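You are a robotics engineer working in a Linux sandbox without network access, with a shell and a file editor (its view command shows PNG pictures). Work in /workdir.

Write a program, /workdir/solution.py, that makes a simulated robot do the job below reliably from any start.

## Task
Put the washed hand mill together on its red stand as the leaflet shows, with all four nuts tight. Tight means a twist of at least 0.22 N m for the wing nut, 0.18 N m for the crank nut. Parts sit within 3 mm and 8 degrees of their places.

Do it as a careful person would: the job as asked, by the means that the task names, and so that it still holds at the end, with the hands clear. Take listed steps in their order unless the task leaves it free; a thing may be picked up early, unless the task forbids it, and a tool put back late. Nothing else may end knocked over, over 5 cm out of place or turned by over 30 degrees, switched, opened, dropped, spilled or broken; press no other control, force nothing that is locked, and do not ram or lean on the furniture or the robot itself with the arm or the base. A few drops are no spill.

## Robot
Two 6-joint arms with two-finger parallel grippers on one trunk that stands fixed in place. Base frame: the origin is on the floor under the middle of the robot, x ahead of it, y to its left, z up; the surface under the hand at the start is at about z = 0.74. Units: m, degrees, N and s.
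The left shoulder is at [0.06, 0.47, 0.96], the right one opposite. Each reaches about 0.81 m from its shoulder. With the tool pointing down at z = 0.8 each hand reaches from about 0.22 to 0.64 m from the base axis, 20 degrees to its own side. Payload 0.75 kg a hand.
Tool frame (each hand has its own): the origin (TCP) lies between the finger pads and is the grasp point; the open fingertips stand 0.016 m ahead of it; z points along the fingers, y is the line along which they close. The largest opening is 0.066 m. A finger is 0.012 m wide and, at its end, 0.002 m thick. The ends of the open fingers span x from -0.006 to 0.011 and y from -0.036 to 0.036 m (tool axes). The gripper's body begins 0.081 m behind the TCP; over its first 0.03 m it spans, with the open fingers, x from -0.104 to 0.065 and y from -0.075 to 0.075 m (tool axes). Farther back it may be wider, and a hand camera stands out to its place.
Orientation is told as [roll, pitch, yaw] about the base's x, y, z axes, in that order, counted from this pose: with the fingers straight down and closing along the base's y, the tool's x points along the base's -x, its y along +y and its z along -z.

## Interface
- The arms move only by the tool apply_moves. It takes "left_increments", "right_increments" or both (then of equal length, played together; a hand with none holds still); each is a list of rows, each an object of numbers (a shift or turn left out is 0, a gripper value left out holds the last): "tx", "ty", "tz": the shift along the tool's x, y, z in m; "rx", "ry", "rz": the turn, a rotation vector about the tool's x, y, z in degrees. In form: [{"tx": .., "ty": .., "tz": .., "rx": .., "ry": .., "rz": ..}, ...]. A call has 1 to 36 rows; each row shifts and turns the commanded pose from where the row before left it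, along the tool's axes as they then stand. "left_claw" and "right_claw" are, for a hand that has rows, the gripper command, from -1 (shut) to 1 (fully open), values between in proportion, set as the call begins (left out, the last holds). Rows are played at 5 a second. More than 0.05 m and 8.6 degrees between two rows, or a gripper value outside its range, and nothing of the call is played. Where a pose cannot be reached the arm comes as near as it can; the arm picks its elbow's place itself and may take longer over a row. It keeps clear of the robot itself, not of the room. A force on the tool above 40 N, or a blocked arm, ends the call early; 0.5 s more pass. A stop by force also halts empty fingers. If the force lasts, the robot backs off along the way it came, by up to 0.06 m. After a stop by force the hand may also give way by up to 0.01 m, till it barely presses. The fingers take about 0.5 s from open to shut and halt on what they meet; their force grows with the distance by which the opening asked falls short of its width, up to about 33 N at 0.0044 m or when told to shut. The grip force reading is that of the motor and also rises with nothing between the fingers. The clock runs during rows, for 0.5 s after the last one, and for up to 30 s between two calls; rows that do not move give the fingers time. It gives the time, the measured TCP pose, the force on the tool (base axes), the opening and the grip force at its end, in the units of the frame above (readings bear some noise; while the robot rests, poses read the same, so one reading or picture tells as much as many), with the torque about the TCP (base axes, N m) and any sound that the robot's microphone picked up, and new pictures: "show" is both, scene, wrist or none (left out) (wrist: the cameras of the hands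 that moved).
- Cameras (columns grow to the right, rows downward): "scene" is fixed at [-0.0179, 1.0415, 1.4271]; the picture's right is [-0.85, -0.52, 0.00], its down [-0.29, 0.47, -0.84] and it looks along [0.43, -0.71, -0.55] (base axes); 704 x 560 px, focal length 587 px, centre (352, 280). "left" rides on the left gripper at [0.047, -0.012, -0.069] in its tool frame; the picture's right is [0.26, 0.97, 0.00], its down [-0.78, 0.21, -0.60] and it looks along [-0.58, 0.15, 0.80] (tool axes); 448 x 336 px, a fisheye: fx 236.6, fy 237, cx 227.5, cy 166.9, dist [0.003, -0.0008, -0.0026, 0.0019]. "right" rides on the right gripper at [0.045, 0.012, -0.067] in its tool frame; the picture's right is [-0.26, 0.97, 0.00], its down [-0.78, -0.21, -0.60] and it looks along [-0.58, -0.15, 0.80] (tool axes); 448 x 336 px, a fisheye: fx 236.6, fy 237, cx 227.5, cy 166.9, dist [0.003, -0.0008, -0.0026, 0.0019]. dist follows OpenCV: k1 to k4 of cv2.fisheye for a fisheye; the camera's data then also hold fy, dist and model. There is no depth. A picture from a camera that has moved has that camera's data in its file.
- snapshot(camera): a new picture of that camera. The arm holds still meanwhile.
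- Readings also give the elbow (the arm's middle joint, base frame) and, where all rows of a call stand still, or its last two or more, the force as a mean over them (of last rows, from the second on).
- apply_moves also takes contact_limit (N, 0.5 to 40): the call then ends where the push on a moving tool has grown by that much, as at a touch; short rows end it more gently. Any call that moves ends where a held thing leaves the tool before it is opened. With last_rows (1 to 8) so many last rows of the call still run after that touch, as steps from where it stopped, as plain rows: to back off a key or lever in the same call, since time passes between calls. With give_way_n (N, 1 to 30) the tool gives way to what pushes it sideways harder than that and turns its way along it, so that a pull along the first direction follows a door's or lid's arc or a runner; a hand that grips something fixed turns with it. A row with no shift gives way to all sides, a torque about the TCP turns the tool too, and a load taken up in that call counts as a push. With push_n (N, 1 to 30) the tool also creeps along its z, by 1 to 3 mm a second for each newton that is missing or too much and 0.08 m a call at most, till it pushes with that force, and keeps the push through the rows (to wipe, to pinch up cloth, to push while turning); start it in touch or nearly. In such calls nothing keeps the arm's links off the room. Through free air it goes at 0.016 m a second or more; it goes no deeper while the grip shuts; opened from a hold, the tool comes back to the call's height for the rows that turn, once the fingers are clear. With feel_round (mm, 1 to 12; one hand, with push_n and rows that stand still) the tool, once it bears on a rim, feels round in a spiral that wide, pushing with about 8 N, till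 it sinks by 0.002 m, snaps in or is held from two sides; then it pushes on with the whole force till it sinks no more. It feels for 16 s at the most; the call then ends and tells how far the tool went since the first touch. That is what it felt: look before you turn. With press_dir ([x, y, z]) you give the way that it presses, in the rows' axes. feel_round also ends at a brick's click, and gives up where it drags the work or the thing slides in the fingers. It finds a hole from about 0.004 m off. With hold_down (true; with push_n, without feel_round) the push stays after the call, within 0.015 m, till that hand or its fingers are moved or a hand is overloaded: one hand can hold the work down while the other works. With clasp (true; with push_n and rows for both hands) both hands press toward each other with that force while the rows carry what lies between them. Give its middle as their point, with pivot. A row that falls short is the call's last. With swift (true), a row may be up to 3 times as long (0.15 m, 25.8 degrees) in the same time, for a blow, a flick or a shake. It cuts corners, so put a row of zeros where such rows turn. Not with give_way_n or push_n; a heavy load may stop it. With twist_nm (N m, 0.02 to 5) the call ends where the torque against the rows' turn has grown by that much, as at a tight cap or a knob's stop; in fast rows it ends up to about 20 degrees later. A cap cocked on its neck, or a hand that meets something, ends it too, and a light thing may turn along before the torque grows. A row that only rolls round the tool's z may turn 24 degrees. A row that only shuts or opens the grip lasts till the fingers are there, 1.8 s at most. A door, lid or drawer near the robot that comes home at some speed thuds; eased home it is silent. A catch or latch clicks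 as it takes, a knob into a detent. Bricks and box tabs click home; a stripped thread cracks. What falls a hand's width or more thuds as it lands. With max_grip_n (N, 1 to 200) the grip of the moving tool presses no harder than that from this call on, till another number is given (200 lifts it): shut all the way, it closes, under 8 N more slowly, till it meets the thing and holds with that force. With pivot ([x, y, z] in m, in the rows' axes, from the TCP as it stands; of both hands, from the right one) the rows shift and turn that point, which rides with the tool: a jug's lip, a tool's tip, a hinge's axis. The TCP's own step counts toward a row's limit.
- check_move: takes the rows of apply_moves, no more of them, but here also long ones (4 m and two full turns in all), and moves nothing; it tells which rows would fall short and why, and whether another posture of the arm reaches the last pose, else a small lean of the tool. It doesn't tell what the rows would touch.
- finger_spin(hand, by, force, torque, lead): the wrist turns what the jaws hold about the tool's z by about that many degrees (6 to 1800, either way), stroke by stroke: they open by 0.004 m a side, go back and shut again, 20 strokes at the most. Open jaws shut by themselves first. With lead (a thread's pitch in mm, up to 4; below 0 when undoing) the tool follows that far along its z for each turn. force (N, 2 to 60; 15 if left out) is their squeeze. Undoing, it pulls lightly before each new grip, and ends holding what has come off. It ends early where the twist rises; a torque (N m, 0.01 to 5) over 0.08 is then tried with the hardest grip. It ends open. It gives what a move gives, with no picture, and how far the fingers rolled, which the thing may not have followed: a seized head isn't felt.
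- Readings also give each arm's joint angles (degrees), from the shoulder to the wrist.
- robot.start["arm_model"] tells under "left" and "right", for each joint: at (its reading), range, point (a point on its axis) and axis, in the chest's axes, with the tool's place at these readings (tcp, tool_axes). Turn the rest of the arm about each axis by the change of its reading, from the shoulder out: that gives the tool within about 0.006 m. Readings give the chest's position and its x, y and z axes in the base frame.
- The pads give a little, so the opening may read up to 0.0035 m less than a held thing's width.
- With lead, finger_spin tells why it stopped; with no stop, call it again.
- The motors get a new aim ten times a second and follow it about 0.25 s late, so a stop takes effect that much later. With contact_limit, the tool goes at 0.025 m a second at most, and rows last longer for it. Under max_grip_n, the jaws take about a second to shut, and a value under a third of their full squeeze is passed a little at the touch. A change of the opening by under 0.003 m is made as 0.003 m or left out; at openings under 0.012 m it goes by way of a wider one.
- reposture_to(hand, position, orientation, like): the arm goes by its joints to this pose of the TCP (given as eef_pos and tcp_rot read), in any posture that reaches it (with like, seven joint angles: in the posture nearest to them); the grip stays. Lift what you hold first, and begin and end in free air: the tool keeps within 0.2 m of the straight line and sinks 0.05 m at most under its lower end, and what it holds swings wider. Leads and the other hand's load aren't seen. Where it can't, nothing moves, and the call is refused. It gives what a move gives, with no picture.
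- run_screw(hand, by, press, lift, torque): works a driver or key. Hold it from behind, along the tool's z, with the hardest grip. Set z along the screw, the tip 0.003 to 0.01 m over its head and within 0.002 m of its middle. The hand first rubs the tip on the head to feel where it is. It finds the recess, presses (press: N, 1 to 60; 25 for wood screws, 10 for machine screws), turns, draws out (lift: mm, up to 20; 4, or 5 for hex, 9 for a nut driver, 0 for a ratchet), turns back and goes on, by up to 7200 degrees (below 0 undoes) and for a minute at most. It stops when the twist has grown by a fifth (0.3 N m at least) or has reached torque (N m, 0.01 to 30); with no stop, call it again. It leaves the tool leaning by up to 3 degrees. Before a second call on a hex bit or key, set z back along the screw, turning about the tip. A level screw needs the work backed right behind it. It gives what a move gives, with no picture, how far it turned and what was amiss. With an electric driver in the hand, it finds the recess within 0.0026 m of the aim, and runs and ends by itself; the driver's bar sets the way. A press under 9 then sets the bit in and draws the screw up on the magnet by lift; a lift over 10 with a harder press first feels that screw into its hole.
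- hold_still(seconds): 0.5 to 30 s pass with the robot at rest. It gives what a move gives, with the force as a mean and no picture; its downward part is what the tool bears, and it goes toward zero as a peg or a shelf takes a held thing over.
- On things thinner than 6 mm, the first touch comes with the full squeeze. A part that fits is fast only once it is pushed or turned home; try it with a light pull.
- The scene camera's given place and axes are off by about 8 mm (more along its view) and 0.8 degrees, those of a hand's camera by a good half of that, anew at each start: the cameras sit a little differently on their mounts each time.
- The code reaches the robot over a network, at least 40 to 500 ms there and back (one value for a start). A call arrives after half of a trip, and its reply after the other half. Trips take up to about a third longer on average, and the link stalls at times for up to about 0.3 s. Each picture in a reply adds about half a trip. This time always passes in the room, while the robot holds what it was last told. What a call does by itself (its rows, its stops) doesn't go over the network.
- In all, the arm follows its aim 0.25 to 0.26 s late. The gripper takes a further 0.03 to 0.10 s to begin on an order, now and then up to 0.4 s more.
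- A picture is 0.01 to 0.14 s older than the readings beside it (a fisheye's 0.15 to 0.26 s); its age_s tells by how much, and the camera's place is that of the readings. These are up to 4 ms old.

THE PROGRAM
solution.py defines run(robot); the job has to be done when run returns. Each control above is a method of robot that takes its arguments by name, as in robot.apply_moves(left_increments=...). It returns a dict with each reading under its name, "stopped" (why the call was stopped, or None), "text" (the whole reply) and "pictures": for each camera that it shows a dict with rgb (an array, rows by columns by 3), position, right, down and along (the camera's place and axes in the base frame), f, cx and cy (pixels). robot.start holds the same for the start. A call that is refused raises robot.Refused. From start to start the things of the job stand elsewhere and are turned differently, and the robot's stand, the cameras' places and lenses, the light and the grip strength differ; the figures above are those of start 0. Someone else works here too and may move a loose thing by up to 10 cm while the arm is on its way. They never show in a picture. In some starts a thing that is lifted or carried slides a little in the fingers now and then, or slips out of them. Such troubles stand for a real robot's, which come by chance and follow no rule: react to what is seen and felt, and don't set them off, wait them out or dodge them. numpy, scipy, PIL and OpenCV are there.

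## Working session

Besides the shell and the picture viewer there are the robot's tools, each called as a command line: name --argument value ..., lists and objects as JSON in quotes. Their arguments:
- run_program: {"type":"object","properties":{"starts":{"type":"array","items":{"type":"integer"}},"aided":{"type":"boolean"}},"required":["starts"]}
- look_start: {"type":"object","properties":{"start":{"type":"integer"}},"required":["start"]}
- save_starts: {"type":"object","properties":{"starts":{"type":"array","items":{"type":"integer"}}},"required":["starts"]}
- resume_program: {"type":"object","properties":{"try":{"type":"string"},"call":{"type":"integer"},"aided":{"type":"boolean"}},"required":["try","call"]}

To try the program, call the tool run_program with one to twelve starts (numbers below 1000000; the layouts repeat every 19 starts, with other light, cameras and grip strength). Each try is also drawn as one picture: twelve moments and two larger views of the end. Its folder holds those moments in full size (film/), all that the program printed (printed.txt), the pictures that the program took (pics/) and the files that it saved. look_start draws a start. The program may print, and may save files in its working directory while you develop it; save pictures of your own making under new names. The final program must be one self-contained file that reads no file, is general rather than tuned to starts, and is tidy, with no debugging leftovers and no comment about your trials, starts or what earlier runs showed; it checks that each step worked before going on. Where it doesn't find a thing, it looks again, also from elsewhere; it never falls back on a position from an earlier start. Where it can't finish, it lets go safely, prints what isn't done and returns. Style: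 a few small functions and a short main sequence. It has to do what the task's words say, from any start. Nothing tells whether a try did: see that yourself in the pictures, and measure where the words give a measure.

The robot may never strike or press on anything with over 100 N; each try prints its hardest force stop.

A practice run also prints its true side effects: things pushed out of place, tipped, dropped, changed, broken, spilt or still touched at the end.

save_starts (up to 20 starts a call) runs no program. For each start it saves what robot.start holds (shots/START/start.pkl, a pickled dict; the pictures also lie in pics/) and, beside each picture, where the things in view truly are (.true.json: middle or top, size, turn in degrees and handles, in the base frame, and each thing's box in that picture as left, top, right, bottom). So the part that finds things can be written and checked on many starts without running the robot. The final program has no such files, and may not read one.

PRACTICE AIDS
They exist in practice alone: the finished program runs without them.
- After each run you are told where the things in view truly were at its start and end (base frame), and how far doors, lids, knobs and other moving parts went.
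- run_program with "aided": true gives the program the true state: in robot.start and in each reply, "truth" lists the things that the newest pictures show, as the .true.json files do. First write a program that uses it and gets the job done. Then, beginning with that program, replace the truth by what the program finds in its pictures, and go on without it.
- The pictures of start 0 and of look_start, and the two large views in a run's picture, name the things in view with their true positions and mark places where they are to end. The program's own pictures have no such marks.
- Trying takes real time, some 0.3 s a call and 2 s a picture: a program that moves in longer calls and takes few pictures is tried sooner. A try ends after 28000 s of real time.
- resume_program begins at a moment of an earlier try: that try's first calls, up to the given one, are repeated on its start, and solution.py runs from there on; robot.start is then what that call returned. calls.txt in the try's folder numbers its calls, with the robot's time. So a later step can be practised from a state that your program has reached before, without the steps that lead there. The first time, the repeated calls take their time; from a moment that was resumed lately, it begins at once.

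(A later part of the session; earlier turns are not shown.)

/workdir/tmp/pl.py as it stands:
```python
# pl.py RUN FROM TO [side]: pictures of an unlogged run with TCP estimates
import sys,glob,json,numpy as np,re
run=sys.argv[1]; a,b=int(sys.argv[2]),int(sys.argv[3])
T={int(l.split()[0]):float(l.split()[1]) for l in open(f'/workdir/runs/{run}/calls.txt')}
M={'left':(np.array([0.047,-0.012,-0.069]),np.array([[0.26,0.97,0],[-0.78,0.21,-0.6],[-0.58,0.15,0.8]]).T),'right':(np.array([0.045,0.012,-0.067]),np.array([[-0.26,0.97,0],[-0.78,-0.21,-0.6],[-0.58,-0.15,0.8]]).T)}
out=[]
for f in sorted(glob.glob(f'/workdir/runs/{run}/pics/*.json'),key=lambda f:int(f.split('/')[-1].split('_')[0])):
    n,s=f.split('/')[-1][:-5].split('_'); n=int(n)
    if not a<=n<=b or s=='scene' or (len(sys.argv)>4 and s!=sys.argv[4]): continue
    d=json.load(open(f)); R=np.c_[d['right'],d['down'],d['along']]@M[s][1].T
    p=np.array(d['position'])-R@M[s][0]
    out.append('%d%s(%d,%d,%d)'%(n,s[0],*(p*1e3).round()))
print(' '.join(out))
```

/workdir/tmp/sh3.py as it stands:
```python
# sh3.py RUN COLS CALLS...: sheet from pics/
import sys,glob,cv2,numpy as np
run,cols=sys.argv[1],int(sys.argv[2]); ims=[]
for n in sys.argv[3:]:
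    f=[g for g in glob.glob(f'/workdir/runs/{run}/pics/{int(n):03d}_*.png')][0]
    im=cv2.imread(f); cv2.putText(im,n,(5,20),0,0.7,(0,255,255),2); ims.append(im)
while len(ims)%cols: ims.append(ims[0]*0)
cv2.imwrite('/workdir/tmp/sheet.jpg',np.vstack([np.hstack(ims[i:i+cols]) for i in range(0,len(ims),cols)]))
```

View /workdir/tmp/sheet.jpg

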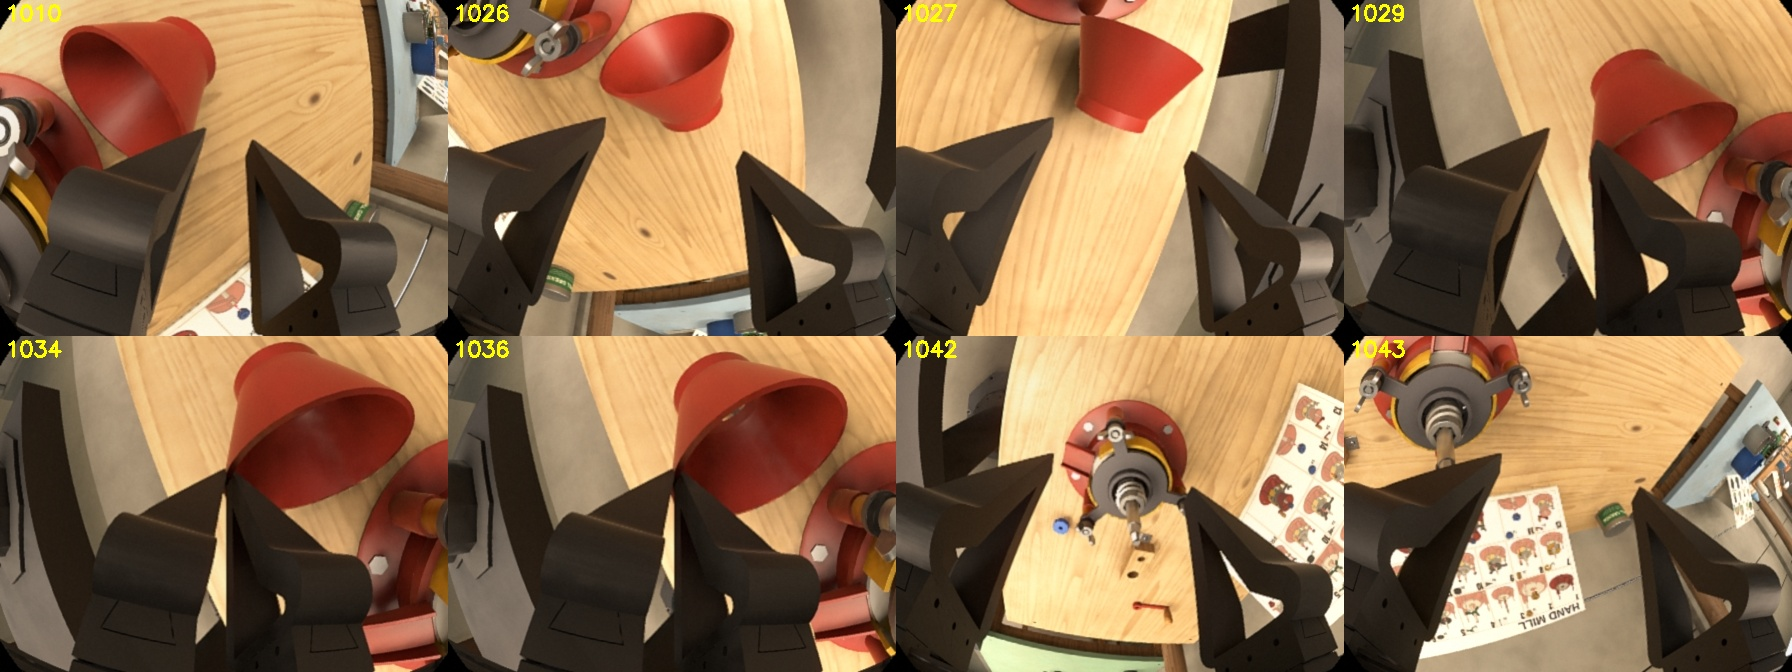

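```bash
cd /workdir && cat src/j_mill.py
```

```text
# ---------------------------------------------------------------- the steps of the leaflet

ANY_TURN, SIXTHS = range(0, 360, 15), range(0, 360, 60)
CRANK_HEADING, CRANK_DROOP = -90 * DEG, 5 * DEG


class Step:
    """A part's place. Heights are those of its underside over the stand's, in millimetres: at its seat, at the
    narrow gates on its way down, clear of everything, and how far it may be left to slide down by itself.
    A nut also has the torque that it needs."""

    def __init__(self, name, seat, gates, clear, host='stand', turns=ANY_TURN, post=None, slide=0, torque=0):
        self.name, self.host, self.turns, self.post, self.slide, self.torque = name, host, turns, post, slide, torque
        self.seat, self.gates, self.clear = seat * MM, np.array(gates) * MM, clear * MM

    def axis(self, mill, height):
        """The upright frame on the part's way down at this height."""
        stand, host = mill[0].pose, named(mill, self.host).pose
        point = carry(host, (stand[2, 3] + height - host[2, 3]) * UP)
        if self.post is not None:
            point = carry(stand @ turn(self.post * DEG), (POST * MM, 0, height))
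        return shift(*point) @ turn(heading(host if self.host == 'shaft' else stand))

    def offset(self, mill, thing):
        """How far a thing is beside the axis, and over the seat."""
        miss = thing.pose[:3, 3] - self.axis(mill, self.seat)[:3, 3]
        return norm(miss[:2]), miss[2]

    def goals(self, mill):
        """The poses in which the part may be let go, and their costs."""
        seat, slides = self.axis(mill, self.seat), np.arange(0, self.slide + 1, 4 if self.slide > 6 else 2)
        poses = [shift(z=slide * MM) @ seat @ turn(angle * DEG) for angle in self.turns for slide in slides]
        return np.array(poses), np.tile(slides, len(self.turns)) / (8 if self.name in HEAVY else 15)


POSTS = (0, 120, 240)
STEPS = [
    Step('bush', 32, [50, 43], 50, slide=6),
    Step('shaft', 34, [60], 60, 'bush', range(30, 390, 60)),
    Step('sweeper', 52.5, [186, 162], 186, 'shaft', SIXTHS, slide=16),
    Step('round plate', 76, [197, 173], 197, 'shaft', SIXTHS, slide=20),
    Step('auger', 94, [197, 173], 197, 'shaft', SIXTHS, slide=8),
    Step('guard', 44, [61], 197, turns=[0], slide=20),
    *(Step('spacer', 60, [114], 114, post=post, slide=8) for post in POSTS),
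    Step('eared plate', 86, [114], 197, turns=POSTS, slide=16),
    *(Step('buffer', 93, [114], 114, post=post, slide=4) for post in POSTS),
    *(Step('wing nut', 102, [114], 114, post=post, torque=0.22) for post in POSTS),
    Step('hopper', 93, [105], 197, 'eared plate', slide=4),
    Step('crank', 173, [197, 185], 197, 'shaft', SIXTHS),
    Step('crank nut', 186.5, [198], 197, 'shaft', torque=0.18),
]


def named(things, name):
    return next(thing for thing in things if thing.name == name)


# ---------------------------------------------------------------- bringing parts within easy reach

EASY = 3.5


def ways_to_take(bench, thing, grips):
    """The ways to take a thing with these grips, or the one in which it is held already."""
    arm = bench.holder(thing)
    if arm:
        return [Plan(np.zeros(1), arm, grip, arm.hold[None], [arm.gap]) for grip in grips if grip is arm.grip]
    return pickups(bench.arms, thing, grips, bench.others(thing), bench.keep_off)


def all_grips(name):
    return GRIPS[name] + SPARE_GRIPS.get(name, [])


def direct_plan(bench, step, thing):
    ways = ways_to_take(bench, thing, GRIPS[thing.name])
    return best_plan(ways, *step.goals(bench.mill), step.clear - step.seat + 10 * MM, bench.terrain(thing))


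def tipped(shape, rest, tilt):
    """A resting pose tipped up on the table, and how high its middle then is."""
    pose = turn(tilt, 0) @ shift(*-carry(rest, shape.centre)) @ rest
    height = -carry(pose, shape.skin)[:, 2].min()
    return shift(z=TABLE + height) @ pose, height


def stances(thing):
    """Poses over the origin in which to let go of a thing, each with the pose in which it then comes to rest:
    as it lies now, or nearer to upright, which may fall as far short as its weight will make up for."""
    step = np.pi if thing.name in ('wing nut', 'crank') else 30 * DEG
    side = np.round(np.arctan2(*thing.pose[2, :2]) / step) * step
    for rest in resting_poses(thing.shape)[thing.name == 'shaft':]:
        righting = (lean(thing.pose) - lean(rest)) / DEG
        tilts = np.radians(max(righting - 128, 0) + np.array([0, 12, 24]) if righting > 45 else [0])
        rolls = np.arange(0, 359 * DEG, step) if righting > 45 and lean(thing.pose) > 150 * DEG else [side]
        for tilt, roll in itertools.product(tilts, rolls):
            (down, _), (pose, height), (_, farther) = [tipped(thing.shape, rest @ turn(roll), angle)
                                                       for angle in (0, tilt, tilt + 12 * DEG)]
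            if (righting > -20 or thing.name == 'shaft') and (farther > height or not tilt):
                yield pose, down, tilt


def stopovers(bench, step, thing, ways):
    """Goals on free parts of the table from which a part is easy to take further: poses, rests and costs."""
    room = clearance((np.maximum(height_map(bench.things), bench.keep_off) == 0) & bench.table)
    free = np.argwhere((clearance(bench.ground) > 25 * MM)[::10, ::10]) * 10
    points = np.c_[CORNER + free * CELL, np.full(len(free), TABLE + 20 * MM)]
    seat, reach = carry(bench.mill[0].pose, [(step.seat + 30 * MM) * UP]), HEAVY_REACH if thing.name in HEAVY else 1
    there = np.min([ease(way.arm, points, reach) + way.cost.min() for way in ways], 0)
    onward = np.min([ease(arm, points, reach) + np.minimum(ease(arm, seat), 9) for arm in bench.arms], 0)
    spare = room[tuple(free.T)] - thing.shape.radius
    costs = onward + 2 * np.clip(1 - spare / (60 * MM), 0, 1) ** 2
    costs += norm(points - thing.centre, axis=1) + norm(points - seat, axis=1)
    options = list(stances(thing))
    some = np.argsort(there + costs + np.maximum(8 - spare / MM, 0))[:30:1 if len(options) < 10 else 4]
    places = np.concatenate([shift(*points[k, :2]) @ turn(np.arange(0, 360, 30) * DEG) for k in some])
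    halfway = places @ shift(z=TABLE + 10 * MM) @ turn(45 * DEG, 0) @ turn(np.pi, 1)
    righting = np.min([reach_costs(arm, halfway @ turn(roll * DEG), LIFT)
                       for arm in bench.arms for roll in (90, -90)], 0)
    costs = [np.repeat(costs[some], 12) + min(tilt / (17 * DEG), 1 + tilt) ** 2
             + (1 + 1.5 * lean(rest) ** 2 + righting if lean(rest) > 30 * DEG else 0) for _, rest, tilt in options]
    goals, rests = [np.concatenate([places @ option[k] for option in options]) for k in (0, 1)]
    skin = thing.shape.skin[::len(thing.shape.skin) // 150]
    return goals, rests, np.where(room[cells(spots(rests, skin))].min(1) > 8 * MM, np.concatenate(costs), np.inf)


def ferry_plan(bench, step, thing, look_ahead=True):
    """The best move to a stopover, with the cost of the way on from there counted in, and the rest there."""
    ways, terrain = ways_to_take(bench, thing, all_grips(thing.name)), bench.terrain(thing)
    best, pose = (Plan(), None), thing.pose
    if least_cost(ways) == np.inf:
        return best
    goals, rests, costs = stopovers(bench, step, thing, ways)
    for _ in range(4):
        plan = best_plan(ways, goals, costs, LIFT, terrain)
        if plan.cost >= best[0].cost:
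            break
        thing.pose = rest = rests[norm(goals - plan.goal, axis=(1, 2)).argmin()]
        onward = min(direct_plan(bench, step, thing).cost, 20) if look_ahead and lean(rest) < 30 * DEG else 0
        thing.pose = pose
        if plan.cost + onward < best[0].cost:
            best = plan._replace(cost=plan.cost + onward), rest
        if onward < 2:
            break
        nearby = np.exp(-norm(goals[:, :3, 3] - plan.goal[:3, 3], axis=1) / 0.05)
        costs = costs + 2 * nearby * (1 + goals[:, :3, 0] @ plan.goal[:3, 0])
    return best


def ferry(bench, thing, plan, rest):
    bench.take(thing, plan)
    bench.set_down(plan.arm, plan.goal, rest)


def move_aside(bench, thing):
    """Takes a loose part to a free place on the table, and tells whether there was a way to."""
    bench.locate(thing)
    plan, rest = ferry_plan(bench, named(STEPS, thing.name), thing, look_ahead=False)
    if np.isfinite(plan.cost):
        ferry(bench, thing, plan, rest)
    return np.isfinite(plan.cost)


def make_room(bench, thing):
    """Moves aside the nearest of the loose parts that keep the fingers from a thing, and tells whether it did."""
    loose = [other for other in bench.near(thing) if other not in bench.mill and other.name not in ('block', 'shaft')]
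    ways = pickups(bench.arms, thing, all_grips(thing.name), bench.others(thing, *loose), bench.keep_off)
    loose.sort(key=lambda other: norm((other.skin - thing.centre)[:, :2], axis=1).min())
    return not bench.holder(thing) and least_cost(ways) < np.inf and any(move_aside(bench, other) for other in loose)


def make_ready(bench, step, thing):
    """Moves a part about on the table, if need be, until it can be taken to its place; returns that plan.
    A part that is still held after a trouble is taken afresh, except for the shaft, which does not stand alone."""
    bench.empty_hands(thing)
    for _ in range(5):
        bench.locate(thing)
        plan = direct_plan(bench, step, thing)
        cost = plan.cost + 50 * bool(bench.holder(thing) and thing.name != 'shaft')
        detour, rest = ferry_plan(bench, step, thing) if cost > EASY else (Plan(), None)
        if cost < detour.cost + 1:
            return plan
        if np.isfinite(detour.cost):
            ferry(bench, thing, detour, rest)
        elif not make_room(bench, thing):
            break
    raise Trouble(f'the {thing.name} cannot be taken as it lies')


def hemmed_in_later(bench, steps):
    """The parts that are much easier to take now than once the mill has grown."""
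    mill, fixed = list(bench.mill), [thing for thing in bench.things if thing.name == 'block']
    for step, after in zip(steps, steps[1:] + [None]):
        if not after or after.name != step.name:
            for thing in [thing for thing in bench.others(*bench.mill) if thing.name == step.name != 'shaft']:
                later = least_cost(pickups(bench.arms, thing, all_grips(step.name), mill + fixed, bench.keep_off))
                if later > EASY and least_cost(ways_to_take(bench, thing, all_grips(step.name))) < later - 1:
                    yield thing
        mill.append(Thing(step.name, step.goals(mill)[0][0]))


def fetch_ahead(bench, steps):
    """Brings out the parts that the growing mill would hem in."""
    for thing in hemmed_in_later(bench, steps):
        for _ in range(3):
            with bench.attempt():
                move_aside(bench, thing)
                break
        bench.empty_hands()


# ---------------------------------------------------------------- putting parts on

PECKS = [(r * np.cos(2.4 * k), r * np.sin(2.4 * k)) for k, r in enumerate(np.r_[0, 0, 0.4:3.4:22j] * MM)]
SWAYS = [shift(*offset) for offset in [(0, 0), *PECKS[-5:]]]
PLAY = {'wing nut': range(0, 180, 20), 'sweeper': (0, -7, 7), 'crank': (0, -6, 6, -12, 12, -18, 18)}


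def look_down(bench, arm, step, height, lodging):
    """Corrects from one picture the poses of the load, of the mill, and of the part that is to take the load,
    which was last known at `lodging` on the stand."""
    view, host = bench.see_load(arm), named(bench.mill, step.host)
    host.pose = bench.mill[0].pose @ lodging
    bench.see_mill([view], step.axis(bench.mill, height)[:3, 3], [arm.load])
    if step.host != 'stand':
        move, _ = fit([host], [view], host.pose, spread(0.4, 0.4, 0.01, 0.01, 0.01, 1), bench.others(host), 4)
        host.pose = move @ host.pose


def turning_range(bench, arm, step, angle):
    """The angles about its axis through which the hand can turn the load, in the order that tightens a nut."""
    angles = angle + np.arange(360, -361, -5) * DEG
    high, low = [arm.joints(step.axis(bench.mill, height) @ turn(angles) @ arm.hold)
                 for height in (step.clear + 15 * MM, step.gates[-1] - 7 * MM)]
    good = (strain(high) < 3) & (abs(high[:, 5]) < 158 * DEG)
    good &= bench.terrain(arm.load).arm_room(arm, np.nan_to_num(low), BODY) > 4 * MM
    good[len(angles) // 2] = True
    bad = np.flatnonzero(np.r_[True, ~good[1:]])
    return angles[bad[bad < len(angles) // 2].max() + 1:bad[bad > len(angles) // 2].min()]


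def enter(bench, arm, step, gate, angle):
    """Dips the load at a gate until it sinks in: each time after a fresh look, and later a little to one side and,
    if its place allows, with a twist to and fro."""
    def lower(depth, offset=(0, 0), turned=angle):
        pose = shift(*offset) @ step.axis(bench.mill, gate - depth) @ turn(turned)
        arm.glide(pose @ arm.hold, 2.5 * MM, free=depth < 0)
        return step.axis(bench.mill, gate)[2, 3] - (arm.tool() @ inv(arm.hold))[2, 3]

    enough, rim = 2.2 * MM if step.torque else 3.5 * MM, np.inf
    lodging = inv(bench.mill[0].pose) @ named(bench.mill, step.host).pose
    for count, offset in enumerate(PECKS):
        if lower(-5 * MM) < -15 * MM:
            raise Trouble(f'the {step.name} meets something over its place')
        look_down(bench, arm, step, gate, lodging)
        lower(-2.5 * MM, offset)
        depth = lower(4.5 * MM, offset)
        if depth < enough and count % 2 and len(step.turns) >= 6 and not step.torque:
            twist = min(10 + 5 * count, 25) * DEG
            for turned in [*turning_range(bench, arm, step, angle)[[0, -1]].clip(angle - twist, angle + twist), angle]:
                depth = lower(4.5 * MM, offset, turned)
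        if depth > min(enough, rim + 2.8 * MM) or depth > 1.2 * MM and lower(7 * MM) > enough:
            return
        rim = min(rim, depth) if step.torque else rim
    raise Trouble(f'the {step.name} does not go into its place')


def fence_knob(bench, step, height):
    """Sets how high the hands keep over the knob's whole circle, for the crank goes round with its nut."""
    x, y = bench.mill[0].pose[:2, 3]
    if step.name == 'crank nut':
        bench.keep_off[abs(np.hypot(X - x, Y - y) - 89.5 * MM) < 14 * MM] = height


def put_on(bench, step, thing):
    """Takes a part to its place and lets it go there; a nut gets its first turn."""
    fence_knob(bench, step, 0)
    plan = make_ready(bench, step, thing)
    arm, mill = plan.arm, bench.mill
    angle, release = heading(plan.goal) - heading(step.axis(mill, 0)), plan.goal[2, 3] - mill[0].pose[2, 3]
    bench.take(thing, plan)
    fence_knob(bench, step, 234 * MM)
    angles = turning_range(bench, arm, step, angle) if step.torque else np.array([angle])
    entry = step.axis(mill, step.clear) @ turn(angles[0]) @ arm.hold
    bench.travel(arm, bench.above(arm, entry, 12 * MM, riding_points(arm)))
    for gate in step.gates:
        enter(bench, arm, step, gate, angles[0])
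    if step.torque:
        with suppress(Trouble):
            arm.follow(arm.joints(step.axis(mill, step.clear - 7 * MM) @ turn(angles) @ arm.hold), free=False)
        angle = heading(arm.tool() @ inv(arm.hold)) - heading(step.axis(mill, 0))
        bench.let_go(arm, step.axis(mill, step.clear - 4.5 * MM) @ turn(angle), 25 * MM)
    else:
        with suppress(Trouble):
            arm.glide(step.axis(mill, release) @ turn(angle) @ arm.hold, free=False)
        if (arm.tool() @ inv(arm.hold) - step.axis(mill, release))[2, 3] > 8 * MM:
            raise Trouble(f'the {step.name} sticks on its way down')
        bench.let_go(arm, step.axis(mill, step.seat) @ turn(angle), max(step.clear - release, 20 * MM) + 10 * MM)


def height_over_seat(bench, step, thing):
    """Looks how far a part is from being down in its place; infinite where it is not on its way there."""
    if bench.holder(thing) or step.offset(bench.mill, thing)[0] > 5 * MM:
        return np.inf
    seat = step.axis(bench.mill, step.seat)
    thing.pose = seat @ turn(heading(thing.pose) - heading(seat)) @ turn(CRANK_DROOP * (thing.name == 'crank'), 1)
    views, others = bench.close_up(thing.name, thing.centre), bench.near(thing)
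    thing.pose = bench.see_mill(views, thing.centre, [thing], 1) @ thing.pose
    tilt = 2 if thing.name == 'crank' else 0.3
    turns, leeway = turn(np.radians(PLAY.get(thing.name, [0]))), spread(1, 1, 1, tilt, tilt, 2)
    stuck, rises = Thing(thing.name, thing.pose), np.arange(4 * MM, step.clear - step.seat + 4 * MM, 4 * MM)
    support = best_fit(thing, views, others, np.concatenate([sway @ turns for sway in SWAYS]), leeway, 0.55)
    if support < 0.55:
        higher = best_fit(stuck, views, others, np.concatenate([shift(z=rise) @ turns for rise in rises]), leeway)
        if higher > support + 0.05:
            thing.pose, support = stuck.pose, higher
    if thing.name in ('shaft', 'guard'):
        best_turn(thing, views, others, range(0, PERIODS[thing.name], 6), spread(0.3, 0.3, 0.1, 0.1, 0.1, 4))
    askew = thing.name == 'guard' and abs(wrap(heading(thing.pose) - heading(seat))) > 4.5 * DEG
    return step.offset(bench.mill, thing)[1] if support > 0.35 and not askew else np.inf


# ---------------------------------------------------------------- nuts

PITCH, SPIN_GAP, FORK_GAP, STROKE = 1.3 * MM, 48 * MM, 21 * MM, 162 * DEG
WRENCH_GRIPS = {'wing nut': Grip(13, 16.8, 6.5), 'crank nut': Grip(12.5, 31.4)}


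def wrench_pose(nut, slope):
    """The tool's pose on a nut, with the fingers along an axis of the given slope."""
    grip = WRENCH_GRIPS[nut.name]
    return (shift(*(nut.pose @ grip.point)[:3, 3]) @ slope @ turn(heading(nut.pose)) @ turn(np.pi, 1)
            @ shift(z=-grip.pinch[2, 3]))


def wrench_posture(bench, step, nut):
    """The arm, and the least slope, with which the hand can roll all round a nut on its stud."""
    terrain = Terrain([thing for thing in bench.others(nut) if thing.name != 'buffer'], bench.keep_off)
    slopes = [(turn(side) @ turn(tilt, 1) @ turn(-side), tilt) for tilt in np.arange(0, 27) * DEG
              for side in np.arange(0, 360 if tilt else 1, 8) * DEG]
    best, seated = (np.inf,), Thing(nut.name, step.axis(bench.mill, step.seat))
    for arm, (slope, tilt) in itertools.product(bench.arms, slopes):
        tool = wrench_pose(seated, slope)
        cost = strain(arm.joints(shift(z=14 * MM) @ tool) * (1 - ROLL)) + tilt / (6 * DEG)
        if cost < best[0]:
            sweep = arm.joints(tool) * (1 - ROLL) + np.arange(-165, 166, 10)[:, None] * DEG * ROLL
            room = terrain.arm_room(arm, sweep, np.vstack([BODY, both(FINGER_ROOT, SPIN_GAP)])).min()
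            best = min(best, (cost + 6 * max(1 - room / (6 * MM), 0) + 100 * (room < 1 * MM), arm, slope), key=cheapest)
    if best[0] > 100:
        raise Trouble(f'there is no room to turn the {nut.name}')
    return best[1:]


def wrench_joints(arm, nut, slope, start):
    """The posture on a nut with the last joint at `start`, or for a wing nut at the next angle that suits its wings."""
    q = arm.joints(wrench_pose(nut, slope))
    q[5] = start + ((q[5] - start) % np.pi if nut.name == 'wing nut' else 0)
    return q


def approach_nut(bench, arm, nut, slope, start):
    pose = arm.tool(wrench_joints(arm, nut, slope, start))
    bench.travel(arm, bench.above(arm, pose, 25 * MM, hand_points(SPIN_GAP)), SPIN_GAP)
    arm.glide(shift(z=3 * MM) @ pose)


def meet_nut(bench, arm, step, nut, slope, start):
    """Rolls the open hand back, looks how far the nut has come, and closes in on it."""
    q, winged = wrench_joints(arm, nut, slope, start), nut.name == 'wing nut'
    arm.open(SPIN_GAP)
    arm.roll(q[5] - arm.q[5], rest=3, show='wrist')
    views, others = [View(arm)], bench.near(nut)
    nut.pose = bench.see_mill(views, nut.centre, [nut]) @ nut.pose
    if winged:
        nut.pose = shift(*step.axis(bench.mill, step.seat)[:2, 3], nut.pose[2, 3]) @ turn(heading(nut.pose))
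        best_turn(nut, views, others, range(0, 180, 15), spread(0.003, 0.003, 1, 0.01, 0.01, 8))
    else:
        best_fit(nut, views, others, SWAYS, spread(0.7, 0.7, 1.5, 0.01, 0.01, 0.01), 0.48)
    near = (1.8 if winged else 1.2) * MM
    arm.settle(arm.tool(wrench_joints(arm, nut, slope, max(q[5] - np.pi / 2 * winged, -STROKE))), near, near)
    if winged:
        arm.slacken()
        arm.open(FORK_GAP)
    elif not arm.shut(WRENCH_GRIPS[nut.name]):
        raise Trouble(f'the fingers have missed the {nut.name}')


def screwed(nut, angle):
    return nut.pose @ shift(z=-PITCH * angle / (2 * np.pi)) @ turn(-angle)


def feel_tight(arm, end, torque):
    """Rolls on in small steps, up to an angle of the last joint, and tells whether the nut resists enough."""
    twists, tight = [0.0] * 3, False
    try:
        while not tight and arm.q[5] < end - 3 * DEG and len(twists) < 30:
            arm.roll(min(end - arm.q[5], np.clip(torque + 0.25 - twists[-1], 0.15, 0.4) * 28 * DEG))
            twists.append(arm.twist())
            tight = twists[-1] > torque + 0.18 or min(twists[-3:]) > torque + 0.06
        arm.roll(arm.q[5] - arm.order[5])
    except Trouble:
        return tight or not arm.reply['stopped']
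    return tight


def tighten_wing_nut(bench, arm, step, nut, slope):
    """Turns the wings with the fingers as a loose fork, slowly near the seat, until they resist."""
    for _ in range(25):
        meet_nut(bench, arm, step, nut, slope, -STROKE)
        start, pace = arm.q[5], 7 if step.offset(bench.mill, nut)[1] < 2.5 * MM else 16
        with suppress(Trouble):
            arm.roll(STROKE - start, pace=pace * DEG, twist_nm=0.15)
        tight = arm.reply['stopped'] and feel_tight(arm, STROKE, step.torque)
        nut.pose = screwed(nut, max(arm.q[5] - start - 35 * DEG, 0))
        with suppress(Trouble):
            arm.roll(-25 * DEG, claw=claw(SPIN_GAP))
        if tight:
            return True
    return False


def tighten_crank_nut(bench, arm, step, nut, slope):
    """Runs the nut down in long strokes, and tightens it in careful ones. The shaft would turn along, so the hand
    brakes it by leaning it against its bush: gently in the long strokes, firmly in the careful ones, which are so
    short that the push stays on the flat of a finger. The push adds to the twist that is read, so more is asked."""
    inward, limit, count = -unit((nut.centre - arm.shoulder[:3, 3]) * (1, 1, 0)), np.inf, 0
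    for _ in range(30):
        careful = min(step.offset(bench.mill, nut)[1], limit) < 1.2 * MM
        meet_nut(bench, arm, step, nut, slope, -125 * DEG if careful else -STROKE)
        start, height = arm.q[5], min(step.offset(bench.mill, nut)[1], limit)
        if careful:
            count += 1
            with arm.pressing(min(9.5 + 0.8 * count, 15) * inward - 2 * UP):
                if feel_tight(arm, start + 70 * DEG, step.torque + (0.07 if count < 9 else 0.02)):
                    return True
        else:
            angle, limit = np.clip((height - 0.8 * MM) / PITCH * 2 * np.pi, 20 * DEG, STROKE - start), 0
            with suppress(Trouble), arm.pressing(4.5 * inward - 3 * UP):
                arm.roll(angle, pace=14 * DEG, twist_nm=0.2)
                limit = height - 0.5 * PITCH * angle / (2 * np.pi)
        nut.pose = screwed(nut, arm.q[5] - start)
    return False


def tighten(bench, step, nut):
    """Screws a nut down, and tells whether it has become tight."""
    arm, slope = wrench_posture(bench, step, nut)
    approach_nut(bench, arm, nut, slope, -STROKE)
    tight = (tighten_wing_nut if nut.name == 'wing nut' else tighten_crank_nut)(bench, arm, step, nut, slope)
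    arm.open(SPIN_GAP)
    bench.withdraw(arm, 30 * MM)
    return tight


def turn_shaft(bench, step, nut, angle):
    """Turns the shaft by its tight nut; backward only so gently that the nut stays tight."""
    arm, slope = wrench_posture(bench, step, nut)
    approach_nut(bench, arm, nut, slope, -angle / 2)
    meet_nut(bench, arm, step, nut, slope, -angle / 2)
    centring = shift(*(bench.mill[0].pose - nut.pose)[:2, 3])
    arm.glide(centring @ arm.tool(), free=False)
    nut.pose = centring @ nut.pose
    with suppress(Trouble):
        arm.roll(angle, pace=14 * DEG, twist_nm=0.3 if angle > 0 else 0.12)
    arm.open(SPIN_GAP)
    bench.withdraw(arm, 30 * MM)


def point_crank(bench, step):
    """Turns the shaft: first to settle it in the middle, then until the crank points as shown."""
    crank, nut, angle = named(bench.mill, 'crank'), named(bench.mill, 'crank nut'), 300 * DEG
    bench.mill.remove(nut)
    for _ in range(9):
        with bench.attempt():
            turn_shaft(bench, step, nut, angle)
            crank.pose = step.axis(bench.mill, crank.pose[2, 3] - bench.mill[0].pose[2, 3])
            best_turn(crank, bench.peek(nut.centre, 0.06, 2), bench.near(crank), range(0, 360, 4))
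            angle = wrap(heading(crank.pose) - heading(bench.mill[0].pose) - CRANK_HEADING - 140 * DEG) + 140 * DEG
            if abs(angle) < 4 * DEG:
                return
    raise Trouble('the crank does not point as the leaflet shows')


# ---------------------------------------------------------------- the job

def install(bench, step):
    """Gets one part into its place, starting over where something goes wrong."""
    thing, tight = bench.loose(step.name), not step.torque
    for _ in range(9):
        with bench.attempt():
            height = height_over_seat(bench, step, thing)
            if tight and height < 3.5 * MM:
                return bench.mill.append(thing)
            if step.torque and height < step.clear - step.seat:
                tight = tighten(bench, step, thing)
            else:
                put_on(bench, step, thing)
    raise Trouble(f'the {step.name} could not be put in its place')


def confirm(bench, step):
    """Looks again at a part that is already on the mill, and puts it back if it has come off."""
    alike = [thing for thing in bench.mill if thing.name == step.name]
    bench.mill.remove(min(alike, key=lambda thing: step.offset(bench.mill, thing)))
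    install(bench, step)


def run(robot):
    bench, steps = Bench(robot), list(STEPS)
    try:
        bench.park()
        bench.explore()
        while steps:
            if steps[0].name in ('bush', 'sweeper'):
                fetch_ahead(bench, steps)
            if steps[0].name == 'wing nut':
                confirm(bench, named([step for step in STEPS if step.post == steps[0].post], 'buffer'))
            install(bench, steps[0])
            steps.pop(0)
        point_crank(bench, STEPS[-1])
        print('The mill is put together and its four nuts are tight.')
    except Exception as trouble:
        print(f'Stopped, as {trouble}. Not in place:', ', '.join(step.name for step in steps) or 'nothing')
    with suppress(Trouble, robot.Refused):
        bench.recover()
        bench.empty_hands()
    with suppress(Trouble, robot.Refused):
        bench.park()
```

```bash
cd /workdir && cat dev/sol_dev.py dev/slips.py; cat dev/ed.py; sed -n 100,300p src/b_arm.py
```

```text
exec(open('/workdir/dev/harness.py').read())
run=guarded(run,8000,1700)
# emulated slip-outs (the fingers open for a moment while carrying) to practise the recovery; SLIPS = [(name, nth carry)]
_call=Arm.call; CARRIES={}; RNG=np.random.default_rng(START)
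def call(self,orders,*a,**k):
    f=sys._getframe(2)
    if self.load and f.f_code.co_name=='move' and len(orders)>3:
        n=CARRIES[self.load.name]=CARRIES.get(self.load.name,0)+1
        if (self.load.name,n) in SLIPS:
            r=int(RNG.integers(2,min(len(orders),18))); _call(self,orders[:r]); S=carry(self.tool()@inv(self.hold),self.load.shape.skin)
            say('DROP',self.load.name,'row',r,'of',len(orders),'fall %.0f'%((S[:,2].min()-TABLE)/MM),S.mean(0)[:2]/MM)
            _call(self,[],3,claw=claw(max(self.gap+8*MM,14*MM))); _call(self,[],3,claw=-1); raise Trouble('the held thing left the tool (forced)')
    return _call(self,orders,*a,**k)
Arm.call=call
def sub(p,a,b,n=1):
    s=open(p).read(); assert s.count(a)>=1,(p,a); open(p,'w').write(s.replace(a,b) if n==0 else s.replace(a,b,n))
def cut(p,a,b,new):
    s=open(p).read(); i=s.index(a); j=s.index(b,i) if b else len(s); open(p,'w').write(s[:i]+new+s[j:])
A,B,C,D,E,F,G,H,I,J=sorted(__import__('glob').glob('/workdir/src/*.py'))[:10]
        return self.base(error) @ chain(q + error[:6]) @ self.mount @ motion(error[6:12])

    def joints(self, pose):
        return unchain(inv(self.base(self.error)) @ pose) - self.error[:6]

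    def reachable(self, q):
        low, high = np.minimum(LIMITS[0], self.q - 2 * DEG), np.maximum(LIMITS[1], self.q + 2 * DEG)
        return np.all((q > low) & (q < high), axis=-1)

    def bearing(self, point):
        return np.arctan2(point[1] - self.shoulder[1, 3], point[0] - self.shoulder[0, 3])

    def call(self, orders, rest=0, claw=None, **options):
        """Plays joint orders as rows, then some rows at rest."""
        poses = chain(np.array([self.order, *orders]))
        steps = [between(a, b) / np.repeat([1, DEG], 3) for a, b in zip(poses, poses[1:])] + [np.zeros(6)] * rest
        rows = [dict(zip(('tx', 'ty', 'tz', 'rx', 'ry', 'rz'), step.tolist())) for step in steps]
        if claw is not None:
            options[self.side + '_claw'] = float(claw)
        self.order = orders[-1] if len(orders) else self.order
        for first in range(0, len(rows), 36):
            wanted = {k: v for k, v in options.items() if k != 'show' or first + 36 >= len(rows)}
            self.read(self.robot.apply_moves(**{self.side + '_increments': rows[first:first + 36]}, **wanted))
            if self.reply['stopped'] or 'out of reach' in self.reply['text']:
                self.order, self.doubt, self.drag = self.q + lead(self.q), 3.5, 0
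                raise Trouble(f"the {self.side} arm was stopped ({self.reply['stopped'] or 'out of reach'})")

    def follow(self, path, pace=40 * MM, rest=1, free=True, **options):
        """Goes through joint postures, with at most `pace` a row. In free air it learns from its miss."""
        orders, last, side = [self.order], self.q, np.zeros(6)
        for q in path:
            side, before = np.where(abs(q - last) > 0.03 * DEG, np.sign(q - last), side), side
            if any(side != before):
                orders += spaced(orders[-1], last + lead(last, side), 40 * MM)
            orders, last = orders + spaced(orders[-1], q + lead(q, side), pace), q
        self.doubt += (0.2 + 0.3 * abs(last - self.q)[:5].max()) ** 2
        self.drag = lead(last, side) - lead(last)
        self.call(orders[1:], rest, **options)
        if free:
            gain = self.doubt / (self.doubt + np.where(side, 1, 3))
            self.order, self.doubt = self.order + gain * (self.q - last), self.doubt * (1 - gain)

    def glide(self, pose, pace=6 * MM, **options):
        """Goes to a pose along a straight line."""
        here = self.tool()
        step = between(here, pose)
        count = int(max(norm(step[:3]) / (10 * MM), norm(step[3:]) / (6 * DEG))) + 1
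        path = self.joints(np.array([here @ motion(step * (k + 1) / count) for k in range(count)]))
        if not self.reachable(path).all():
            raise Trouble(f'the {self.side} arm cannot reach that far')
        self.follow(path, pace, **options)

    def settle(self, pose, level, upright, tries=5):
        """Goes to a pose until the fingertips are within these distances of their place."""
        for _ in range(tries):
            miss = carry(self.tool(), TIP * UP) - carry(pose, TIP * UP)
            if norm(miss[:2]) < level and abs(miss[2]) < upright:
                return
            if miss[2] > 3 * MM and self.reply[self.side + '_force'][2] > 14:
                self.doubt = 3.5
                raise Trouble(f'the {self.side} hand has come down on something')
            self.glide(pose)

    def slacken(self):
        """Ends the pull against friction, under which the hand would creep on while it rolls."""
        drag, self.drag = self.drag, 0
        if np.any(drag):
            self.call([self.order - drag])

    def roll(self, angle, pace=20 * DEG, **options):
        """Turns the last joint alone."""
        self.call(np.linspace(self.order, self.order + angle * ROLL, int(abs(angle) / pace) + 2)[1:], **options)

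    @contextmanager
    def pressing(self, force):
        """Lets the soft joints press with a force on what the fingers hold."""
        levers = (self.tool(self.q + 1e-5 * np.eye(6)) - self.tool())[:, :3, 3] / 1e-5
        offset, shares = levers @ force / STIFFNESS, np.array([[0.3], [0.7], [1.0]])
        self.call(self.order + shares * offset)
        yield
        self.call(self.order - shares * offset)

    def twist(self):
        """The torque against a forward roll."""
        return -self.tool()[:3, 2] @ self.reply[self.side + '_moment']

    def open(self, gap):
        self.call([], 2, claw=claw(gap))

    def holds(self, grip):
        """Whether the fingers are held apart by something as wide as the grip."""
        return max(grip.width - 5 * MM, 0.5 * MM) < self.gap < grip.width + 3 * MM

    def shut(self, grip):
        self.call([], 3, claw=-1, max_grip_n=grip.squeeze)
        return self.holds(grip)

    def look(self):
        self.call([], 1, show='wrist')
        return View(self)
```

```bash
cd /workdir && python3 tmp/pl.py 039_start311 400 560 | fold -w 220; cat dev/brief.sh
```

```text
400r(417,-126,981) 401r(358,-68,982) 402r(367,-246,1025) 403r(421,-346,1025) 404r(442,-457,1025) 406l(333,658,972) 407l(383,540,970) 408l(383,407,976) 409l(332,284,971) 410l(237,193,973) 411l(350,28,981) 412l(502,176,981
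) 413l(579,373,983) 414l(576,581,981) 415l(493,773,979) 416l(445,633,981) 417l(478,473,981) 419l(443,305,983) 420l(473,191,980) 421l(386,94,983) 422l(405,302,1024) 423l(439,451,1024) 424l(419,600,1021) 426r(414,-122,819)
 427r(434,-131,813) 428r(389,-92,813) 429r(673,-393,830) 430r(668,-406,823) 431r(647,-332,806) 433r(697,-408,809) 434r(696,-440,815) 435r(698,-376,828) 436r(562,-366,846) 437r(533,-365,840) 438r(569,-372,842) 439r(595,-3
51,817) 440r(601,-330,817) 441r(576,-385,808) 442r(725,-331,828) 444r(673,-262,831) 445r(724,-338,803) 446r(743,-317,964) 447r(741,-318,959) 448r(772,-302,871) 449r(737,-311,962) 450r(772,-302,873) 451r(713,-310,875) 452
r(680,-235,826) 453r(716,-395,832) 455r(763,-409,840) 456r(768,-418,849) 457r(794,-408,800) 458r(764,-395,828) 459r(774,-400,814) 460r(774,-392,814) 461r(710,-384,813) 462r(699,-346,820) 463r(703,-441,801) 466r(690,-310,
1046) 467r(743,-306,915) 468r(693,-326,1039) 470r(742,-305,918) 471r(688,-318,1040) 472r(764,-414,849) 473r(770,-415,861) 474r(795,-407,811) 475r(770,-334,842) 476r(766,-344,838) 477r(770,-342,844) 478r(713,-309,843) 479
r(708,-368,830) 480r(679,-247,830) 481r(721,-339,836) 482r(729,-324,798) 483r(718,-403,835) 487r(747,-305,958) 488r(782,-295,870) 489r(750,-303,957) 490r(781,-291,874) 491r(785,-297,871) 492r(752,-336,859) 493r(764,-324,
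831) 494r(749,-325,859) 495r(775,-317,836) 496r(789,-315,805) 497r(780,-326,841) 498r(767,-418,840) 499r(767,-404,841) 501r(771,-408,844) 502r(691,-318,827) 503r(685,-288,821) 504r(691,-361,801) 505r(726,-370,860) 506r(7
49,-357,799) 507r(725,-446,816) 508r(385,-514,973) 509r(382,-410,971) 510r(351,-320,972) 511r(297,-244,975) 512r(221,-185,972) 513r(317,-9,980) 514r(445,-104,985) 515r(535,-229,976) 516r(582,-384,982) 517r(587,-547,983) 
518r(478,-440,985) 519r(451,-312,980) 520r(387,-205,985) 522r(418,-127,984) 523r(358,-70,980) 524r(368,-245,1025) 525r(420,-346,1022) 526r(440,-456,1025) 528l(329,654,972) 529l(385,536,970) 530l(382,405,974) 531l(330,282
,970) 532l(238,195,972) 533l(349,28,981) 534l(504,179,983) 535l(580,372,983) 536l(580,583,981) 537l(491,775,980) 538l(446,631,982) 539l(479,467,978) 540l(446,305,982) 541l(474,192,983) 542l(389,94,985) 543l(402,303,1023)
 544l(440,450,1023) 545l(417,600,1022) 547r(327,-74,819) 549r(345,-62,816) 550r(354,-107,804) 551r(330,-84,819) 552r(312,-93,815) 555l(321,-67,775) 560l(326,-66,758)
#!/bin/bash
# short log of runs
for d in "$@"; do echo; echo -n "##### $d"
grep -v "^\[[0-9]*\]    \|^ \|^$\|\] recover\|\] cal \|found 21\|end rss" $d/say.txt | sed 's/; the commanded pose.*//; s/Trouble the //; s/arm was stopped (stopped in row \([0-9]*\) ([a-z]* hand): the/r\1/; s/torque grew by the amount asked/TW/' | cut -c1-110 | awk '/\] peck/{printf "p";next} /\] nut /{printf " n%s",$3;next} /\] twist /{printf " t%s",$3;next} /\] == /{printf " |%s%s",$1,substr($0,index($0,"==")+11,3);next}
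/\] ready/{printf " %s%s ",$(NF-4),$(NF-2);next} /\] ferry/{printf " f(%s %s%s%s)",substr($3,1,3),$(NF-5),$(NF-4),$(NF-3);next} /\] seated/{next} /\] range/{printf "r%s ",$3;next} /\] wrench/{printf " w%s%s",substr($3,1,1),$5;next} /PRINT Starting/{next} / TW$/{printf " TW";next} {printf "\n    %s ",$0}'; done; echo
```

```bash
cd /workdir && python3 tmp/pl.py 039_start311 330 399 | fold -w 220; python3 tmp/pl.py 039_start311 560 660 | fold -w 220; python3 tmp/sh3.py 039_start311 4 426 427 429 446 448 457 487 547; grep -n "LIKELY" src/*.py | head -3
```

```text
330l(419,365,949) 332l(496,353,950) 334r(294,-97,816) 335r(302,-82,816) 338l(286,-81,769) 344l(289,-87,757) 347l(290,-90,791) 351l(531,364,878) 357l(530,360,911) 358l(534,336,908) 360r(319,-18,821) 361r(326,-34,817) 365l
(315,-13,776) 371l(313,-13,756) 373l(314,-15,788) 376l(407,430,877) 383l(416,425,913) 384l(409,447,910) 386r(386,-515,970) 387r(382,-414,976) 388r(353,-323,972) 389r(298,-243,972) 390r(217,-182,975) 391r(319,-6,981) 392r
(447,-103,984) 393r(533,-233,980) 394r(584,-381,983) 395r(586,-546,985) 396r(478,-443,982) 397r(451,-313,980) 399r(386,-206,981)
560l(326,-66,758) 562l(325,-67,788) 565l(409,291,877) 571l(412,294,912) 572l(436,290,910) 573l(535,363,913) 574l(525,375,907) 575l(404,177,827) 577l(403,160,827) 579l(407,167,789) 584l(408,167,765) 586l(409,166,796) 588l
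(433,90,797) 593l(440,99,829) 594l(438,116,821) 596l(433,96,787) 601l(435,95,759) 603l(436,94,788) 606l(534,361,878) 612l(529,361,926) 613l(535,339,926) 618l(533,361,877) 626l(533,360,873) 631l(532,360,873) 636l(533,360,
872) 641l(533,359,872) 646l(534,359,873) 654l(533,360,870) 659l(533,360,870)
src/g_find.py:5:SURE, LIKELY = 0.58, 0.4
src/g_find.py:215:        return [(merit, thing) for merit, thing in found[:count] if merit > LIKELY]
src/i_bench.py:168:            if found and found[0][0] > LIKELY + 0.03:
```

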